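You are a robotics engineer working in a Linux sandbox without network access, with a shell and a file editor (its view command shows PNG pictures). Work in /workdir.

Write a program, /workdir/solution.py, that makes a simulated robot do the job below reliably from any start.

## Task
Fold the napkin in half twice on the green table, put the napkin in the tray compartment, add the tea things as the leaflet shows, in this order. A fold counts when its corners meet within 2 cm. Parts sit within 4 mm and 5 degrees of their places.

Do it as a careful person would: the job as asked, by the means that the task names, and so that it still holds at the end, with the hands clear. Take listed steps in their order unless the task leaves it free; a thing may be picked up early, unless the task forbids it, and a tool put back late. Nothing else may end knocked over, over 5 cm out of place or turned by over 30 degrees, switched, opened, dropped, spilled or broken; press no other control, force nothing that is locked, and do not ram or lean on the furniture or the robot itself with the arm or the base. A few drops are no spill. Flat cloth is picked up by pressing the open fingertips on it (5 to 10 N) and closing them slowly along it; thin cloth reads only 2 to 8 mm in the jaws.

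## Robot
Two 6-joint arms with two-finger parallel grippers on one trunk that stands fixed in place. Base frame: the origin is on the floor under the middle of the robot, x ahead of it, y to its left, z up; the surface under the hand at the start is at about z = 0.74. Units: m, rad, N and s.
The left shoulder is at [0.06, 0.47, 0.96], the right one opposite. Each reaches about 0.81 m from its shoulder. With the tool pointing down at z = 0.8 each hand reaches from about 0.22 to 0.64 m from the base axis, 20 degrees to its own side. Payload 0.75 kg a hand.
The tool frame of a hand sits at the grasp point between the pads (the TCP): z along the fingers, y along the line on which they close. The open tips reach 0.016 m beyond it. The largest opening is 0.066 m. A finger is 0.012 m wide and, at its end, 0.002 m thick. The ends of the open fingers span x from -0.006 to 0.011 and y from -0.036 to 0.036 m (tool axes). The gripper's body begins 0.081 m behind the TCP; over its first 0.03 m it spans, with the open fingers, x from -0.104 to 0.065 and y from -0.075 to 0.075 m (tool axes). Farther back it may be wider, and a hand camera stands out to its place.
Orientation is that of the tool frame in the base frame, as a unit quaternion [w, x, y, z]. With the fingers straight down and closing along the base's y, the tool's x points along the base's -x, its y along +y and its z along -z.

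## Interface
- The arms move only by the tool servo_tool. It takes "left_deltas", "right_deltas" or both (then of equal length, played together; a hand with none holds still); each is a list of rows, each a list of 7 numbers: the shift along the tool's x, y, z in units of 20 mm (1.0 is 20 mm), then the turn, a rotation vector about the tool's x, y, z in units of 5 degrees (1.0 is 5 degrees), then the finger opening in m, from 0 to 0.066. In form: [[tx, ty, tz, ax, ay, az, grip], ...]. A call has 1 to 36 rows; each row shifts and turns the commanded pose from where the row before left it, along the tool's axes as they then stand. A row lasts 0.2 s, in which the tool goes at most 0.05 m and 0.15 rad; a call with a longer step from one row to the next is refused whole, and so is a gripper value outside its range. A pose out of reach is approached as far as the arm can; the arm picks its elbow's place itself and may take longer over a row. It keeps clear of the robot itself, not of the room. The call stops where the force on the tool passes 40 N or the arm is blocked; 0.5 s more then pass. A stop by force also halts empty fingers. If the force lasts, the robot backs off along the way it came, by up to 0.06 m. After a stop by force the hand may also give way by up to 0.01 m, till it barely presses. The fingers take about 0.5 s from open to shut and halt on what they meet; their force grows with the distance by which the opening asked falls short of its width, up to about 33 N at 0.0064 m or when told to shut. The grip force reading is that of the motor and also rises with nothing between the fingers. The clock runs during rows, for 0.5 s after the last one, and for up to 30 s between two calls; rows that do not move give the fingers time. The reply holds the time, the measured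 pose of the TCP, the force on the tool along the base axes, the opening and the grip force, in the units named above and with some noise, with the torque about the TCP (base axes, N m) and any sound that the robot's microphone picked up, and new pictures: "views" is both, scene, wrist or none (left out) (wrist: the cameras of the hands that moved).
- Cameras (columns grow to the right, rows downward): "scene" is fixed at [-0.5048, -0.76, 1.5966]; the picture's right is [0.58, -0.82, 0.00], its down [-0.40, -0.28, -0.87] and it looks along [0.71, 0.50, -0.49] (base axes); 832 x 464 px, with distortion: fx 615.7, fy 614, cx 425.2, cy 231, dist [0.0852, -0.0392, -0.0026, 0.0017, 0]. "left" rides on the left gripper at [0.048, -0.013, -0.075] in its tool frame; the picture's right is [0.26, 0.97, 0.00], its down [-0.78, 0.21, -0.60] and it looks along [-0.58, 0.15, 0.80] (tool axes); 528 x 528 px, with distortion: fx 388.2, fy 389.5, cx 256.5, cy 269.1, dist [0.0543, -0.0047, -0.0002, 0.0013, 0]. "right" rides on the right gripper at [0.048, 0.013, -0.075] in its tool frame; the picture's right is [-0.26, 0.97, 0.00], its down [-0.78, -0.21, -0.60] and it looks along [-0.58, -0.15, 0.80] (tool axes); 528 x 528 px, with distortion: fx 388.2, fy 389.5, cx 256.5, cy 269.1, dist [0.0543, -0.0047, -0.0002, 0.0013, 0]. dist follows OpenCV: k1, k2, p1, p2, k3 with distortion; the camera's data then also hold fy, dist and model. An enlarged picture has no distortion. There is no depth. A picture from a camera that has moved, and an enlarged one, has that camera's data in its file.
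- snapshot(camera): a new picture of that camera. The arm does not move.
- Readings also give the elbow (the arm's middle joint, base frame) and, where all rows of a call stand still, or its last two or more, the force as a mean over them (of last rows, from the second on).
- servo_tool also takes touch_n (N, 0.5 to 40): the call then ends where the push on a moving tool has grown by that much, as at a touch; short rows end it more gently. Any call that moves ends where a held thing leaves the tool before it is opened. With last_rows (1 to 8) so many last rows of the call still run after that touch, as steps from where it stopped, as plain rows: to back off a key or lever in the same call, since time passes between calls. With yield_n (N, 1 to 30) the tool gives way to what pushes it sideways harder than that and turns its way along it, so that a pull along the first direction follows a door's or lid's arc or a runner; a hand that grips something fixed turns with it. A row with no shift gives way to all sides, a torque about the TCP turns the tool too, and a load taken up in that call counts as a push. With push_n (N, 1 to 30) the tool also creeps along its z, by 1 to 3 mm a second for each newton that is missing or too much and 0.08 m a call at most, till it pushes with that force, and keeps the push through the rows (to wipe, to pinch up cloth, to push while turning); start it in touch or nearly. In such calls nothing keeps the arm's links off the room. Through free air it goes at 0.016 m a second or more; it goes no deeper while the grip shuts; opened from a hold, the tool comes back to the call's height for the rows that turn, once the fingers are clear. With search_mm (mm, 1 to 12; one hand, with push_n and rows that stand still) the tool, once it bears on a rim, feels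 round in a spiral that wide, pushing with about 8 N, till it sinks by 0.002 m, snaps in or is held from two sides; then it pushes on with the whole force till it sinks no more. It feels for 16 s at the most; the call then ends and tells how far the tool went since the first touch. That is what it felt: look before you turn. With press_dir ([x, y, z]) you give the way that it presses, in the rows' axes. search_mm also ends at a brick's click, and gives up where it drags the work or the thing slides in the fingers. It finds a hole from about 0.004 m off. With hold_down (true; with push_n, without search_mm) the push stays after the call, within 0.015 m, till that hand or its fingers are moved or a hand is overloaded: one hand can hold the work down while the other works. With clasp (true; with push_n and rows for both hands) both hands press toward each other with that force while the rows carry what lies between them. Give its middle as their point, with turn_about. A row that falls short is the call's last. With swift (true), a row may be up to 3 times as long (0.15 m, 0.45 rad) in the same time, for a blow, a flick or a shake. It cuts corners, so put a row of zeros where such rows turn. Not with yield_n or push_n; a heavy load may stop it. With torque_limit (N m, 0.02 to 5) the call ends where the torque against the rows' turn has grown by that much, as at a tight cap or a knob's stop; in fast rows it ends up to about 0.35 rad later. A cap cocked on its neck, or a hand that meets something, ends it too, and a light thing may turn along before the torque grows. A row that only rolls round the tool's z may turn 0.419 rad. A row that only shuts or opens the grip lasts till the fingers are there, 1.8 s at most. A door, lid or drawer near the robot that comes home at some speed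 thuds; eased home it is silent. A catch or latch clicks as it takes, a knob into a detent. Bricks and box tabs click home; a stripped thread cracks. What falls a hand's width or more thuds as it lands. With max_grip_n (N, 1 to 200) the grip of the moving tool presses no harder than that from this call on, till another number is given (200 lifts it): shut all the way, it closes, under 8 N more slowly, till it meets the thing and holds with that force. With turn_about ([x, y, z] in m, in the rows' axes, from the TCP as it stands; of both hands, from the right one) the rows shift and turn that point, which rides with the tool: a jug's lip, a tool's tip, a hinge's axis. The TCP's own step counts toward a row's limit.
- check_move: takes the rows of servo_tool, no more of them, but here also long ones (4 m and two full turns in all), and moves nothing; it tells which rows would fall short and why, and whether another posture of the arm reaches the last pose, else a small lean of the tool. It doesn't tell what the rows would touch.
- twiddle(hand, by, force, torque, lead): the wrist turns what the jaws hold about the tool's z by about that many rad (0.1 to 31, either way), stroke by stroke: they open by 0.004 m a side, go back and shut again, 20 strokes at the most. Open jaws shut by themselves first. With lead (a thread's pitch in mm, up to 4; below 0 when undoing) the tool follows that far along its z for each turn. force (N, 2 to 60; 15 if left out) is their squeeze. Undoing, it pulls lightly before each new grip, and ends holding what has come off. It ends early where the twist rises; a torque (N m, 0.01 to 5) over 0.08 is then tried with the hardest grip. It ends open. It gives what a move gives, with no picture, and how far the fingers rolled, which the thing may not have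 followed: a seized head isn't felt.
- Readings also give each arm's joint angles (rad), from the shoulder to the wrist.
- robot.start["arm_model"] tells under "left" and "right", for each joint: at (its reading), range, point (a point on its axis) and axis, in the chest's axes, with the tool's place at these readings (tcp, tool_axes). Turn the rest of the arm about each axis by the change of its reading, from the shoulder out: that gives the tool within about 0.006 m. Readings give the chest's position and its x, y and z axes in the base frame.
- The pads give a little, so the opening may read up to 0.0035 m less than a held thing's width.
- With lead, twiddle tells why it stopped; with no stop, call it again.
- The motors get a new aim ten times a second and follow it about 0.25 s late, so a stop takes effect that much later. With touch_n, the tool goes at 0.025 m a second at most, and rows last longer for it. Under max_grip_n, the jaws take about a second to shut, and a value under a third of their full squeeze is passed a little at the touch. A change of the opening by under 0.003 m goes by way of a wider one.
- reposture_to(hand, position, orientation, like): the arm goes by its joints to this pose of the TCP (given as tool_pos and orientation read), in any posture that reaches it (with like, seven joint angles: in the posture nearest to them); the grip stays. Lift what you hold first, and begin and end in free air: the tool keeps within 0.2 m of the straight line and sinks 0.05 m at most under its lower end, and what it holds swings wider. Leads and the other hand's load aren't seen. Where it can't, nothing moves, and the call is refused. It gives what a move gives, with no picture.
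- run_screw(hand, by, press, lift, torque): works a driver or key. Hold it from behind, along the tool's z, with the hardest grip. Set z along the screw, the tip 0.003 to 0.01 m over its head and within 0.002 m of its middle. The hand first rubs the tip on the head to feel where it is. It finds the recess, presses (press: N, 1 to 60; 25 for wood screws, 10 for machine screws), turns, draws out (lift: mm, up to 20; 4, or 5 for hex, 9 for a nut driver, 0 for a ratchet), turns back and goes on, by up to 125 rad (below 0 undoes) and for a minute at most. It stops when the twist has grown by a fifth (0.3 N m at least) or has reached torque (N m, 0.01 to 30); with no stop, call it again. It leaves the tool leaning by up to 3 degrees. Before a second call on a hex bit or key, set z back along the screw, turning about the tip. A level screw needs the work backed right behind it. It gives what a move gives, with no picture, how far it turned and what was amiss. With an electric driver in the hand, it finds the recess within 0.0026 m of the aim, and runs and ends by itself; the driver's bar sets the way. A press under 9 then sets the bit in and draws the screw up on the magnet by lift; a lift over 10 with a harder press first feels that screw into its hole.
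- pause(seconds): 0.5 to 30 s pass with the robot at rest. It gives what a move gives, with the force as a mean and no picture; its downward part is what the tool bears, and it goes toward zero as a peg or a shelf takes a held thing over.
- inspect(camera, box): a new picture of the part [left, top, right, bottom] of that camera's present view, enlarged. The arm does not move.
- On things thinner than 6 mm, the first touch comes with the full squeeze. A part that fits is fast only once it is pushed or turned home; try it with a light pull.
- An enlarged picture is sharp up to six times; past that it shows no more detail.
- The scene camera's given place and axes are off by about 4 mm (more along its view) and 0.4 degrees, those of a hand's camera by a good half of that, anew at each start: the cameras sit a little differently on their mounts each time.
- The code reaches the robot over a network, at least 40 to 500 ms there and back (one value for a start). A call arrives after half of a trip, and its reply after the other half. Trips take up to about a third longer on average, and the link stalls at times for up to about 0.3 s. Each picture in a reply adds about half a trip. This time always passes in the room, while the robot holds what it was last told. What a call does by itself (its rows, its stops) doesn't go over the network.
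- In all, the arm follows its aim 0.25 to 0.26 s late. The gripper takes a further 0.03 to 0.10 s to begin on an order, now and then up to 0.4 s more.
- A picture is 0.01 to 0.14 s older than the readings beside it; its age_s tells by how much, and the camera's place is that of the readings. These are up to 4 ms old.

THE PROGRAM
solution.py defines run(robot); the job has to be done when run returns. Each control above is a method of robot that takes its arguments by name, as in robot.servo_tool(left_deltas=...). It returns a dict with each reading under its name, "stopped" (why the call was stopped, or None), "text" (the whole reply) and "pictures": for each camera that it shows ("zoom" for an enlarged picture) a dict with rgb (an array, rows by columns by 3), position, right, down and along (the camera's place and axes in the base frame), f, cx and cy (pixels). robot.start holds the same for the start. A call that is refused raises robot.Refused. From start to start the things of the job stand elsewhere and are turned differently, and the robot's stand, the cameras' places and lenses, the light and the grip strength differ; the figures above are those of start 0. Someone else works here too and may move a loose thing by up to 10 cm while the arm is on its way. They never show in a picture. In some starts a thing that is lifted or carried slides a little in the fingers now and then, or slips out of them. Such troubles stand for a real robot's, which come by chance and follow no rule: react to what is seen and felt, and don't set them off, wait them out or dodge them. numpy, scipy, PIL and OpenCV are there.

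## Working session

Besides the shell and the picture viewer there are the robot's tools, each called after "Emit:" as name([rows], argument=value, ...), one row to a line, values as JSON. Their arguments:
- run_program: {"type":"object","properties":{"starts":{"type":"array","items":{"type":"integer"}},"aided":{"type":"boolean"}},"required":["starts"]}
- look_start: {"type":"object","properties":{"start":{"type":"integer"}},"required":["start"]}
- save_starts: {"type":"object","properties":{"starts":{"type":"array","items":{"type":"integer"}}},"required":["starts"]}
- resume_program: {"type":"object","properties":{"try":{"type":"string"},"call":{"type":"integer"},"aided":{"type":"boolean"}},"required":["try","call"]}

Start 0 reads:
clock: 0.0
left_tool_pos: [0.3714, 0.2884, 1.0839]
left_orientation: [-0.004, 0.001, 1.0, 0.003]
left_force: [-0.4, -0.1, 0.5]
left_torque: [0.01, 0.03, 0.03]
left_grip_width: 0.066
left_grip_force: 0.0
left_joint angles: [0.527, 0.014, 0.0, 1.477, 0.0, 1.662, 0.525]
left_elbow: [0.1148, 0.4381, 1.259]
right_tool_pos: [0.342, -0.0911, 1.0286]
right_orientation: [-0.004, -0.001, 1.0, -0.005]
right_force: [-0.7, -0.3, 0.1]
right_torque: [0.02, 0.03, -0.01]
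right_grip_width: 0.066
right_grip_force: 0.0
right_joint angles: [0.932, 0.415, 0.0, 1.096, 0.0, 1.642, 0.93]
right_elbow: [0.165, -0.329, 1.211]
chest position: [-0.0001, 0.0001, 0.9599]
chest axes: [[1.0, 0.0, 0.0], [0.0, 1.0, 0.0], [0.0, 0.0, 1.0]]
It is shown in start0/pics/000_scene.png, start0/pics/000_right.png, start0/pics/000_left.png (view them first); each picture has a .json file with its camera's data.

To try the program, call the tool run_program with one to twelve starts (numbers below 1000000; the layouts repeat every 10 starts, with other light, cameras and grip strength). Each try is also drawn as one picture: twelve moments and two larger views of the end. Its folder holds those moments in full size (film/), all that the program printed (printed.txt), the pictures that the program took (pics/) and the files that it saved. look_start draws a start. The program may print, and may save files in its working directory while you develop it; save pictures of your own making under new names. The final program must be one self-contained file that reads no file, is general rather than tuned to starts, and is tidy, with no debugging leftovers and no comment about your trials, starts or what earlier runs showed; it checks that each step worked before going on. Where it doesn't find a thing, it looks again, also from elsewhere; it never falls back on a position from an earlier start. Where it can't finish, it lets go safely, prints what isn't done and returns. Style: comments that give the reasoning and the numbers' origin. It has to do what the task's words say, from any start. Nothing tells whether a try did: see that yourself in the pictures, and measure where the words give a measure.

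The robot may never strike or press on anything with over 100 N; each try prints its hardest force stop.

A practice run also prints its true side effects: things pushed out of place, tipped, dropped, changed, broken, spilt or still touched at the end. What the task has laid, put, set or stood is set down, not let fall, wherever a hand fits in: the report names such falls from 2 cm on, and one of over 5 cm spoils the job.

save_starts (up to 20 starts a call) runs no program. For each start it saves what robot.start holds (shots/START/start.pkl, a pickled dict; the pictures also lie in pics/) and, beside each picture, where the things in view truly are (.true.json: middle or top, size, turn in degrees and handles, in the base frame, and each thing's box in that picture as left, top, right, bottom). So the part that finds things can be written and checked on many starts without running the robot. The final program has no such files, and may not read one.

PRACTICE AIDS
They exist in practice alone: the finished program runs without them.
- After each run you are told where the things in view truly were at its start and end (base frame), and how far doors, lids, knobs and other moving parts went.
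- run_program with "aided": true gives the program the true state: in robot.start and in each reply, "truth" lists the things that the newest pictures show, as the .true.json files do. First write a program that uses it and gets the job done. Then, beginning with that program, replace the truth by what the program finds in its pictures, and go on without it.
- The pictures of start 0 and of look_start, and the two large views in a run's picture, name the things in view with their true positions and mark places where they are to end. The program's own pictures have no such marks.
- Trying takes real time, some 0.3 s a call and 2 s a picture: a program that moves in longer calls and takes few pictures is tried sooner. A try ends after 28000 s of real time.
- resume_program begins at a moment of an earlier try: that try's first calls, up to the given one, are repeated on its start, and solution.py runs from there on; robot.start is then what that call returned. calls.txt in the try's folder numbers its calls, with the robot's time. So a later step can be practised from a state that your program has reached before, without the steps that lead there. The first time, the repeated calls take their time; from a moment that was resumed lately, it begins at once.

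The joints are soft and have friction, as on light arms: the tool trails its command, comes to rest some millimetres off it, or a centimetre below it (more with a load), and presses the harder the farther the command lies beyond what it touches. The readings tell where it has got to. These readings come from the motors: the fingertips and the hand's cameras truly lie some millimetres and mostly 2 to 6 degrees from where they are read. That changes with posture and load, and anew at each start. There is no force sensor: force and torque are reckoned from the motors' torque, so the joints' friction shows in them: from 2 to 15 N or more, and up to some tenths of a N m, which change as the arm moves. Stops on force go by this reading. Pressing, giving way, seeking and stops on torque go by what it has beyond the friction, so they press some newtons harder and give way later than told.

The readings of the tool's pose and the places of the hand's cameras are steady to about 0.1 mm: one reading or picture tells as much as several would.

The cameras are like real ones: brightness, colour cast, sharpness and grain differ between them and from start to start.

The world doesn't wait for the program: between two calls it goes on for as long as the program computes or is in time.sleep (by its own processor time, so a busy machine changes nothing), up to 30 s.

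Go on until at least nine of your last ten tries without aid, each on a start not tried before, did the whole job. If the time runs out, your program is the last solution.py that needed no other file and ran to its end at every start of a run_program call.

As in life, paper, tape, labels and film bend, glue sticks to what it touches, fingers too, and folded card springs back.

```bash
cd /workdir; ls -laR . | head -50; for f in start0/pics/*.json; do echo $f; cat $f; echo; done; nproc; free -g; python3 -c "import cv2,scipy,numpy,sys;print(cv2.__version__,scipy.__version__,numpy.__version__,sys.version)"
```

```text
.:
total 16
drwxr-xr-x  4 agent agent 4096 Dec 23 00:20 .
drwxr-xr-x 22 root  root  4096 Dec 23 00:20 ..
drwxr-xr-x  2 agent agent 4096 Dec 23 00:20 pics
drwxr-xr-x  3 agent agent 4096 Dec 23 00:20 start0

./pics:
total 8
drwxr-xr-x 2 agent agent 4096 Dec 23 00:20 .
drwxr-xr-x 4 agent agent 4096 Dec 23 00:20 ..

./start0:
total 12
drwxr-xr-x 3 agent agent 4096 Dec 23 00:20 .
drwxr-xr-x 4 agent agent 4096 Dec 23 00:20 ..
drwxr-xr-x 2 agent agent 4096 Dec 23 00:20 pics

./start0/pics:
total 1332
drwxr-xr-x 2 agent agent   4096 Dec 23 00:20 .
drwxr-xr-x 3 agent agent   4096 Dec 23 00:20 ..
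-rw-r--r-- 1 agent agent    274 Jan  1  1970 000_left.json
-rw-r--r-- 1 agent agent 365518 Jan  1  1970 000_left.png
-rw-r--r-- 1 agent agent    278 Jan  1  1970 000_right.json
-rw-r--r-- 1 agent agent 412364 Jan  1  1970 000_right.png
-rw-r--r-- 1 agent agent    275 Jan  1  1970 000_scene.json
-rw-r--r-- 1 agent agent 557215 Jan  1  1970 000_scene.png
start0/pics/000_left.json
{"position": [0.324, 0.2755, 1.1603], "right": [-0.2556, 0.9667, 0.0074], "down": [0.78, 0.2018, 0.5924], "along": [0.5711, 0.1572, -0.8056], "f": 388.2, "cx": 256.5, "cy": 269.1, "fy": 389.5, "dist": [0.0543, -0.0047, -0.0002, 0.0013, 0], "model": "radial", "age_s": 0.023}
start0/pics/000_right.json
{"position": [0.2949, -0.0781, 1.1042], "right": [0.254, 0.9672, -0.0101], "down": [0.7789, -0.1983, 0.5951], "along": [0.5735, -0.159, -0.8036], "f": 388.2, "cx": 256.5, "cy": 269.1, "fy": 389.5, "dist": [0.0543, -0.0047, -0.0002, 0.0013, 0], "model": "radial", "age_s": 0.053}
start0/pics/000_scene.json
{"position": [-0.5048, -0.76, 1.5966], "right": [0.5767, -0.817, 0.0], "down": [-0.3975, -0.2806, -0.8737], "along": [0.7138, 0.5038, -0.4865], "f": 615.7, "cx": 425.2, "cy": 231.0, "fy": 614.0, "dist": [0.0852, -0.0392, -0.0026, 0.0017, 0], "model": "radial", "age_s": 0.05}
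2
               total        used        free      shared  buff/cache   available
Mem:               3           0           3           0           0           3
Swap:              0           0           0
4.12.0 1.16.1 2.3.5 3.13.15 (main, Aug  5 2026, 12:25:43) [GCC 15.3.0]
```

View /workdir/start0/pics/000_scene.png

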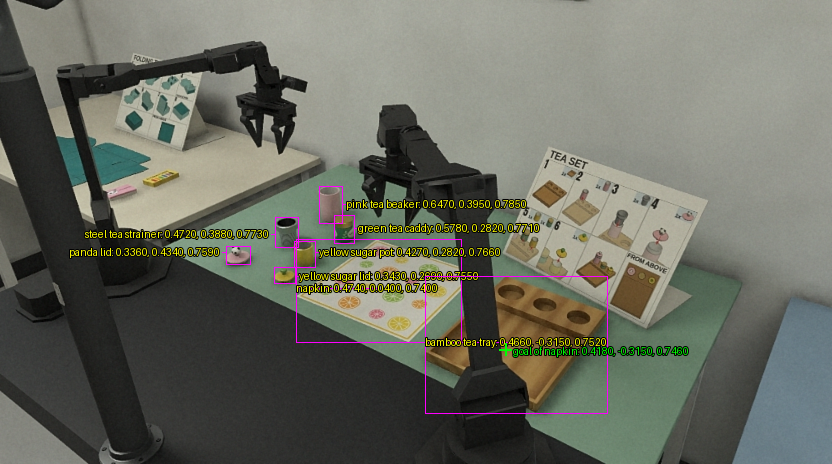

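View /workdir/start0/pics/000_right.png

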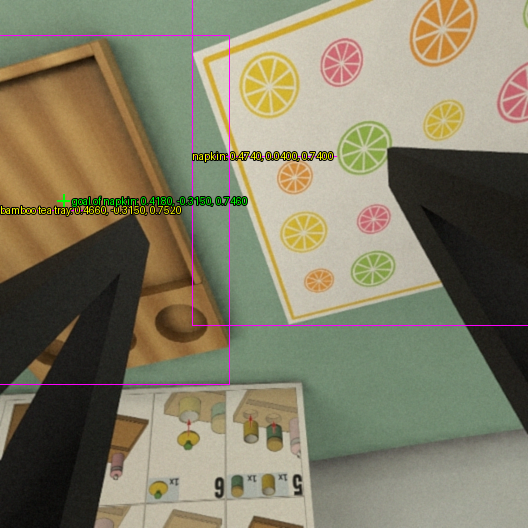

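View /workdir/start0/pics/000_left.png

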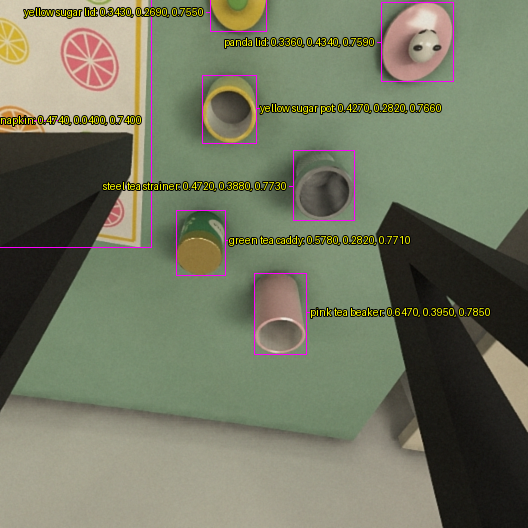

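Emit:
save_starts(starts=[0,1,2,3,4,5,6,7,8,9,10,11,12,13,14,15,16,17,18,19])

```text
shots/0: start.pkl, pics/000_scene.true.json, pics/000_right.true.json, pics/000_left.true.json
shots/1: start.pkl, pics/000_scene.true.json, pics/000_right.true.json, pics/000_left.true.json
shots/2: start.pkl, pics/000_scene.true.json, pics/000_right.true.json, pics/000_left.true.json
shots/3: start.pkl, pics/000_scene.true.json, pics/000_right.true.json, pics/000_left.true.json
shots/4: start.pkl, pics/000_scene.true.json, pics/000_right.true.json, pics/000_left.true.json
shots/5: start.pkl, pics/000_scene.true.json, pics/000_right.true.json, pics/000_left.true.json
shots/6: start.pkl, pics/000_scene.true.json, pics/000_right.true.json, pics/000_left.true.json
shots/7: start.pkl, pics/000_scene.true.json, pics/000_right.true.json, pics/000_left.true.json
shots/8: start.pkl, pics/000_scene.true.json, pics/000_right.true.json, pics/000_left.true.json
shots/9: start.pkl, pics/000_scene.true.json, pics/000_right.true.json, pics/000_left.true.json
shots/10: start.pkl, pics/000_scene.true.json, pics/000_right.true.json, pics/000_left.true.json
shots/11: start.pkl, pics/000_scene.true.json, pics/000_right.true.json, pics/000_left.true.json
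shots/12: start.pkl, pics/000_scene.true.json, pics/000_right.true.json, pics/000_left.true.json
shots/13: start.pkl, pics/000_scene.true.json, pics/000_right.true.json, pics/000_left.true.json
shots/14: start.pkl, pics/000_scene.true.json, pics/000_right.true.json, pics/000_left.true.json
shots/15: start.pkl, pics/000_scene.true.json, pics/000_right.true.json, pics/000_left.true.json
shots/16: start.pkl, pics/000_scene.true.json, pics/000_right.true.json, pics/000_left.true.json
shots/17: start.pkl, pics/000_scene.true.json, pics/000_right.true.json, pics/000_left.true.json
shots/18: start.pkl, pics/000_scene.true.json, pics/000_right.true.json, pics/000_left.true.json
shots/19: start.pkl, pics/000_scene.true.json, pics/000_right.true.json, pics/000_left.true.json
```

```bash
cd /workdir; ls shots/0 shots/0/pics; cat shots/0/pics/000_scene.true.json; echo; python3 -c "
import pickle
d=pickle.load(open('shots/0/start.pkl','rb'))
for k,v in d.items():
    if k!='pictures': print(k,':',v)
for k,v in d['pictures'].items(): print(k,{a:(b if a!='rgb' else b.shape) for a,b in v.items()})
"
python3 -c "
from PIL import Image
for j,r in enumerate([range(0,6),range(6,12)]):
    W=Image.new('RGB',(832*2,464*3))
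    for n,i in enumerate(r):
        W.paste(Image.open(f'shots/{i}/pics/000_scene.png'),((n%2)*832,(n//2)*464))
    W.save(f'/tmp/m{j}.png')
"
```

```text
shots/0:
pics
start.pkl

shots/0/pics:
000_left.json
000_left.png
000_left.true.json
000_right.json
000_right.png
000_right.true.json
000_scene.json
000_scene.png
000_scene.true.json
{"time_s": 0.0, "things": [{"name": "napkin", "centre": [0.474, 0.04, 0.74], "corners": [[0.323, -0.128, 0.74], [0.642, -0.111, 0.74], [0.625, 0.208, 0.74], [0.306, 0.191, 0.74]], "top_z": 0.74, "own_corners": [[0.306, 0.191, 0.74], [0.323, -0.128, 0.74], [0.642, -0.111, 0.74], [0.625, 0.208, 0.74]], "lies_open": 1.0, "box": [296, 239, 461, 342]}, {"name": "green table", "top": [0.614, 0.0, 0.74], "size": [1.29, 0.71], "yaw": -90.0}, {"name": "tray compartment", "top": [0.418, -0.315, 0.746], "size": [0.234, 0.228], "yaw": -90.0}, {"name": "pink tea beaker", "centre": [0.647, 0.395, 0.785], "size": [0.06, 0.06, 0.09], "yaw": -105.0, "tilt": 0, "foot_top_z": [0.74, 0.83], "box": [319, 186, 342, 223]}, {"name": "steel tea strainer", "centre": [0.472, 0.388, 0.773], "size": [0.058, 0.058, 0.066], "yaw": -102.0, "tilt": 0, "foot_top_z": [0.74, 0.806], "box": [275, 217, 298, 247]}, {"name": "panda lid", "centre": [0.336, 0.434, 0.759], "size": [0.06, 0.06, 0.039], "yaw": -76.0, "tilt": 0, "foot_top_z": [0.74, 0.779], "box": [226, 246, 250, 264]}, {"name": "green tea caddy", "centre": [0.578, 0.282, 0.771], "size": [0.051, 0.051, 0.063], "yaw": -62.0, "tilt": 0, "foot_top_z": [0.74, 0.803], "box": [334, 215, 354, 243]}, {"name": "yellow sugar pot", "centre": [0.427, 0.282, 0.766], "size": [0.048, 0.048, 0.052], "yaw": -114.0, "tilt": 0, "foot_top_z": [0.74, 0.792], "box": [294, 241, 315, 267]}, {"name": "yellow sugar lid", "centre": [0.343, 0.269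, 0.755], "size": [0.048, 0.048, 0.03], "yaw": -60.0, "tilt": 0, "foot_top_z": [0.74, 0.77], "box": [274, 267, 295, 283]}, {"name": "bamboo tea tray", "centre": [0.466, -0.315, 0.752], "size": [0.25, 0.34, 0.024], "yaw": -90.0, "tilt": 0, "foot_top_z": [0.74, 0.764], "box": [425, 276, 607, 413]}]}
stopped : None
text : clock: 0.0
left_tool_pos: [0.3714, 0.2884, 1.0839]
left_orientation: [-0.004, 0.001, 1.0, 0.003]
left_force: [-0.4, -0.1, 0.5]
left_torque: [0.01, 0.03, 0.03]
left_grip_width: 0.066
left_grip_force: 0.0
left_joint angles: [0.527, 0.014, 0.0, 1.477, 0.0, 1.662, 0.525]
left_elbow: [0.1148, 0.4381, 1.259]
right_tool_pos: [0.342, -0.0911, 1.0286]
right_orientation: [-0.004, -0.001, 1.0, -0.005]
right_force: [-0.7, -0.3, 0.1]
right_torque: [0.02, 0.03, -0.01]
right_grip_width: 0.066
right_grip_force: 0.0
right_joint angles: [0.932, 0.415, 0.0, 1.096, 0.0, 1.642, 0.93]
right_elbow: [0.165, -0.329, 1.211]
chest position: [-0.0001, 0.0001, 0.9599]
chest axes: [[1.0, 0.0, 0.0], [0.0, 1.0, 0.0], [0.0, 0.0, 1.0]]
clock : 0.0
left_tool_pos : [0.3714, 0.2884, 1.0839]
left_orientation : [-0.004, 0.001, 1.0, 0.003]
left_force : [-0.4, -0.1, 0.5]
left_torque : [0.01, 0.03, 0.03]
left_grip_width : 0.066
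left_grip_force : 0.0
left_joint angles : [0.527, 0.014, 0.0, 1.477, 0.0, 1.662, 0.525]
left_elbow : [0.1148, 0.4381, 1.259]
right_tool_pos : [0.342, -0.0911, 1.0286]
right_orientation : [-0.004, -0.001, 1.0, -0.005]
right_force : [-0.7, -0.3, 0.1]
right_torque : [0.02, 0.03, -0.01]
right_grip_width : 0.066
right_grip_force : 0.0
right_joint angles : [0.932, 0.415, 0.0, 1.096, 0.0, 1.642, 0.93]
right_elbow : [0.165, -0.329, 1.211]
chest position : [-0.0001, 0.0001, 0.9599]
chest axes : [[1.0, 0.0, 0.0], [0.0, 1.0, 0.0], [0.0, 0.0, 1.0]]
arm_model : {'left': {'at': [0.52726, 0.01309, 0.0, 1.4769, 0.0007, 1.66243, 0.52552], 'range': [[-3.05433, 3.05433], [-1.81514, 1.22173], [0.0, 0.0], [0.03491, 3.10669], [-3.05433, 3.05433], [-1.8326, 2.19911], [-3.05433, 3.05433]], 'point': [[0.06, 0.47, -0.0481], [0.06, 0.47, 0.0], [0.06, 0.47, 0.0], [0.1149, 0.4381, 0.2992], [0.2871, 0.3377, 0.3153], [0.3733, 0.2876, 0.3234], [0.3723, 0.2881, 0.2187]], 'axis': [[0.0, 0.0, -1.0], [0.5032, 0.8642, 0.0], [0.0, 0.0, 0.0], [0.5032, 0.8642, 0.0], [-0.8614, 0.5015, -0.0807], [0.5032, 0.8642, -0.0007], [0.0097, -0.0048, 0.9999]], 'slides': [False, False, False, False, False, False, False], 'tcp': [0.3714, 0.2885, 0.1237], 'tool_axes': [[-1.0, 0.001, 0.0089], [0.0011, 1.0, 0.0048], [-0.0089, 0.0048, -0.9999]]}, 'right': {'at': [0.93113, 0.41486, 0.0, 1.09659, 0.0, 1.64235, 0.92939], 'range': [[-3.05433, 3.05433], [-1.81514, 1.22173], [0.0, 0.0], [0.03491, 3.10669], [-3.05433, 3.05433], [-1.8326, 2.19911], [-3.05433, 3.05433]], 'point': [[0.06, -0.47, -0.048], [0.06, -0.47, 0.0], [0.06, -0.47, 0.0], [0.1647, -0.3293, 0.2506], [0.2839, -0.1691, 0.2624], [0.3434, -0.089, 0.2683], [0.3427, -0.09, 0.1636]], 'axis': [[0.0, 0.0, 1.0], [-0.8023, 0.5969, 0.0], [0.0, 0.0, 0.0], [-0.8023, 0.5969, 0.0], [0.5958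, 0.8009, 0.0593], [-0.8023, 0.5969, -0.0001], [-0.0073, -0.0099, -0.9999]], 'slides': [False, False, False, False, False, False, False], 'tcp': [0.3421, -0.091, 0.0686], 'tool_axes': [[-1.0, -0.0009, 0.0065], [-0.001, 1.0, -0.0099], [-0.0065, -0.0099, -0.9999]]}}
scene {'position': array([-0.5048, -0.76  ,  1.5966]), 'right': array([ 0.5767, -0.817 ,  0.    ]), 'down': array([-0.3975, -0.2806, -0.8737]), 'along': array([ 0.7138,  0.5038, -0.4865]), 'f': 615.7, 'cx': 425.2, 'cy': 231.0, 'fy': 614.0, 'dist': array([ 0.0852, -0.0392, -0.0026,  0.0017,  0.    ]), 'model': 'radial', 'age_s': 0.05, 'rgb': (464, 832, 3)}
right {'position': array([ 0.2949, -0.0781,  1.1042]), 'right': array([ 0.254 ,  0.9672, -0.0101]), 'down': array([ 0.7789, -0.1983,  0.5951]), 'along': array([ 0.5735, -0.159 , -0.8036]), 'f': 388.2, 'cx': 256.5, 'cy': 269.1, 'fy': 389.5, 'dist': array([ 0.0543, -0.0047, -0.0002,  0.0013,  0.    ]), 'model': 'radial', 'age_s': 0.053, 'rgb': (528, 528, 3)}
left {'position': array([0.324 , 0.2755, 1.1603]), 'right': array([-0.2556,  0.9667,  0.0074]), 'down': array([0.78  , 0.2018, 0.5924]), 'along': array([ 0.5711,  0.1572, -0.8056]), 'f': 388.2, 'cx': 256.5, 'cy': 269.1, 'fy': 389.5, 'dist': array([ 0.0543, -0.0047, -0.0002,  0.0013,  0.    ]), 'model': 'radial', 'age_s': 0.023, 'rgb': (528, 528, 3)}
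```

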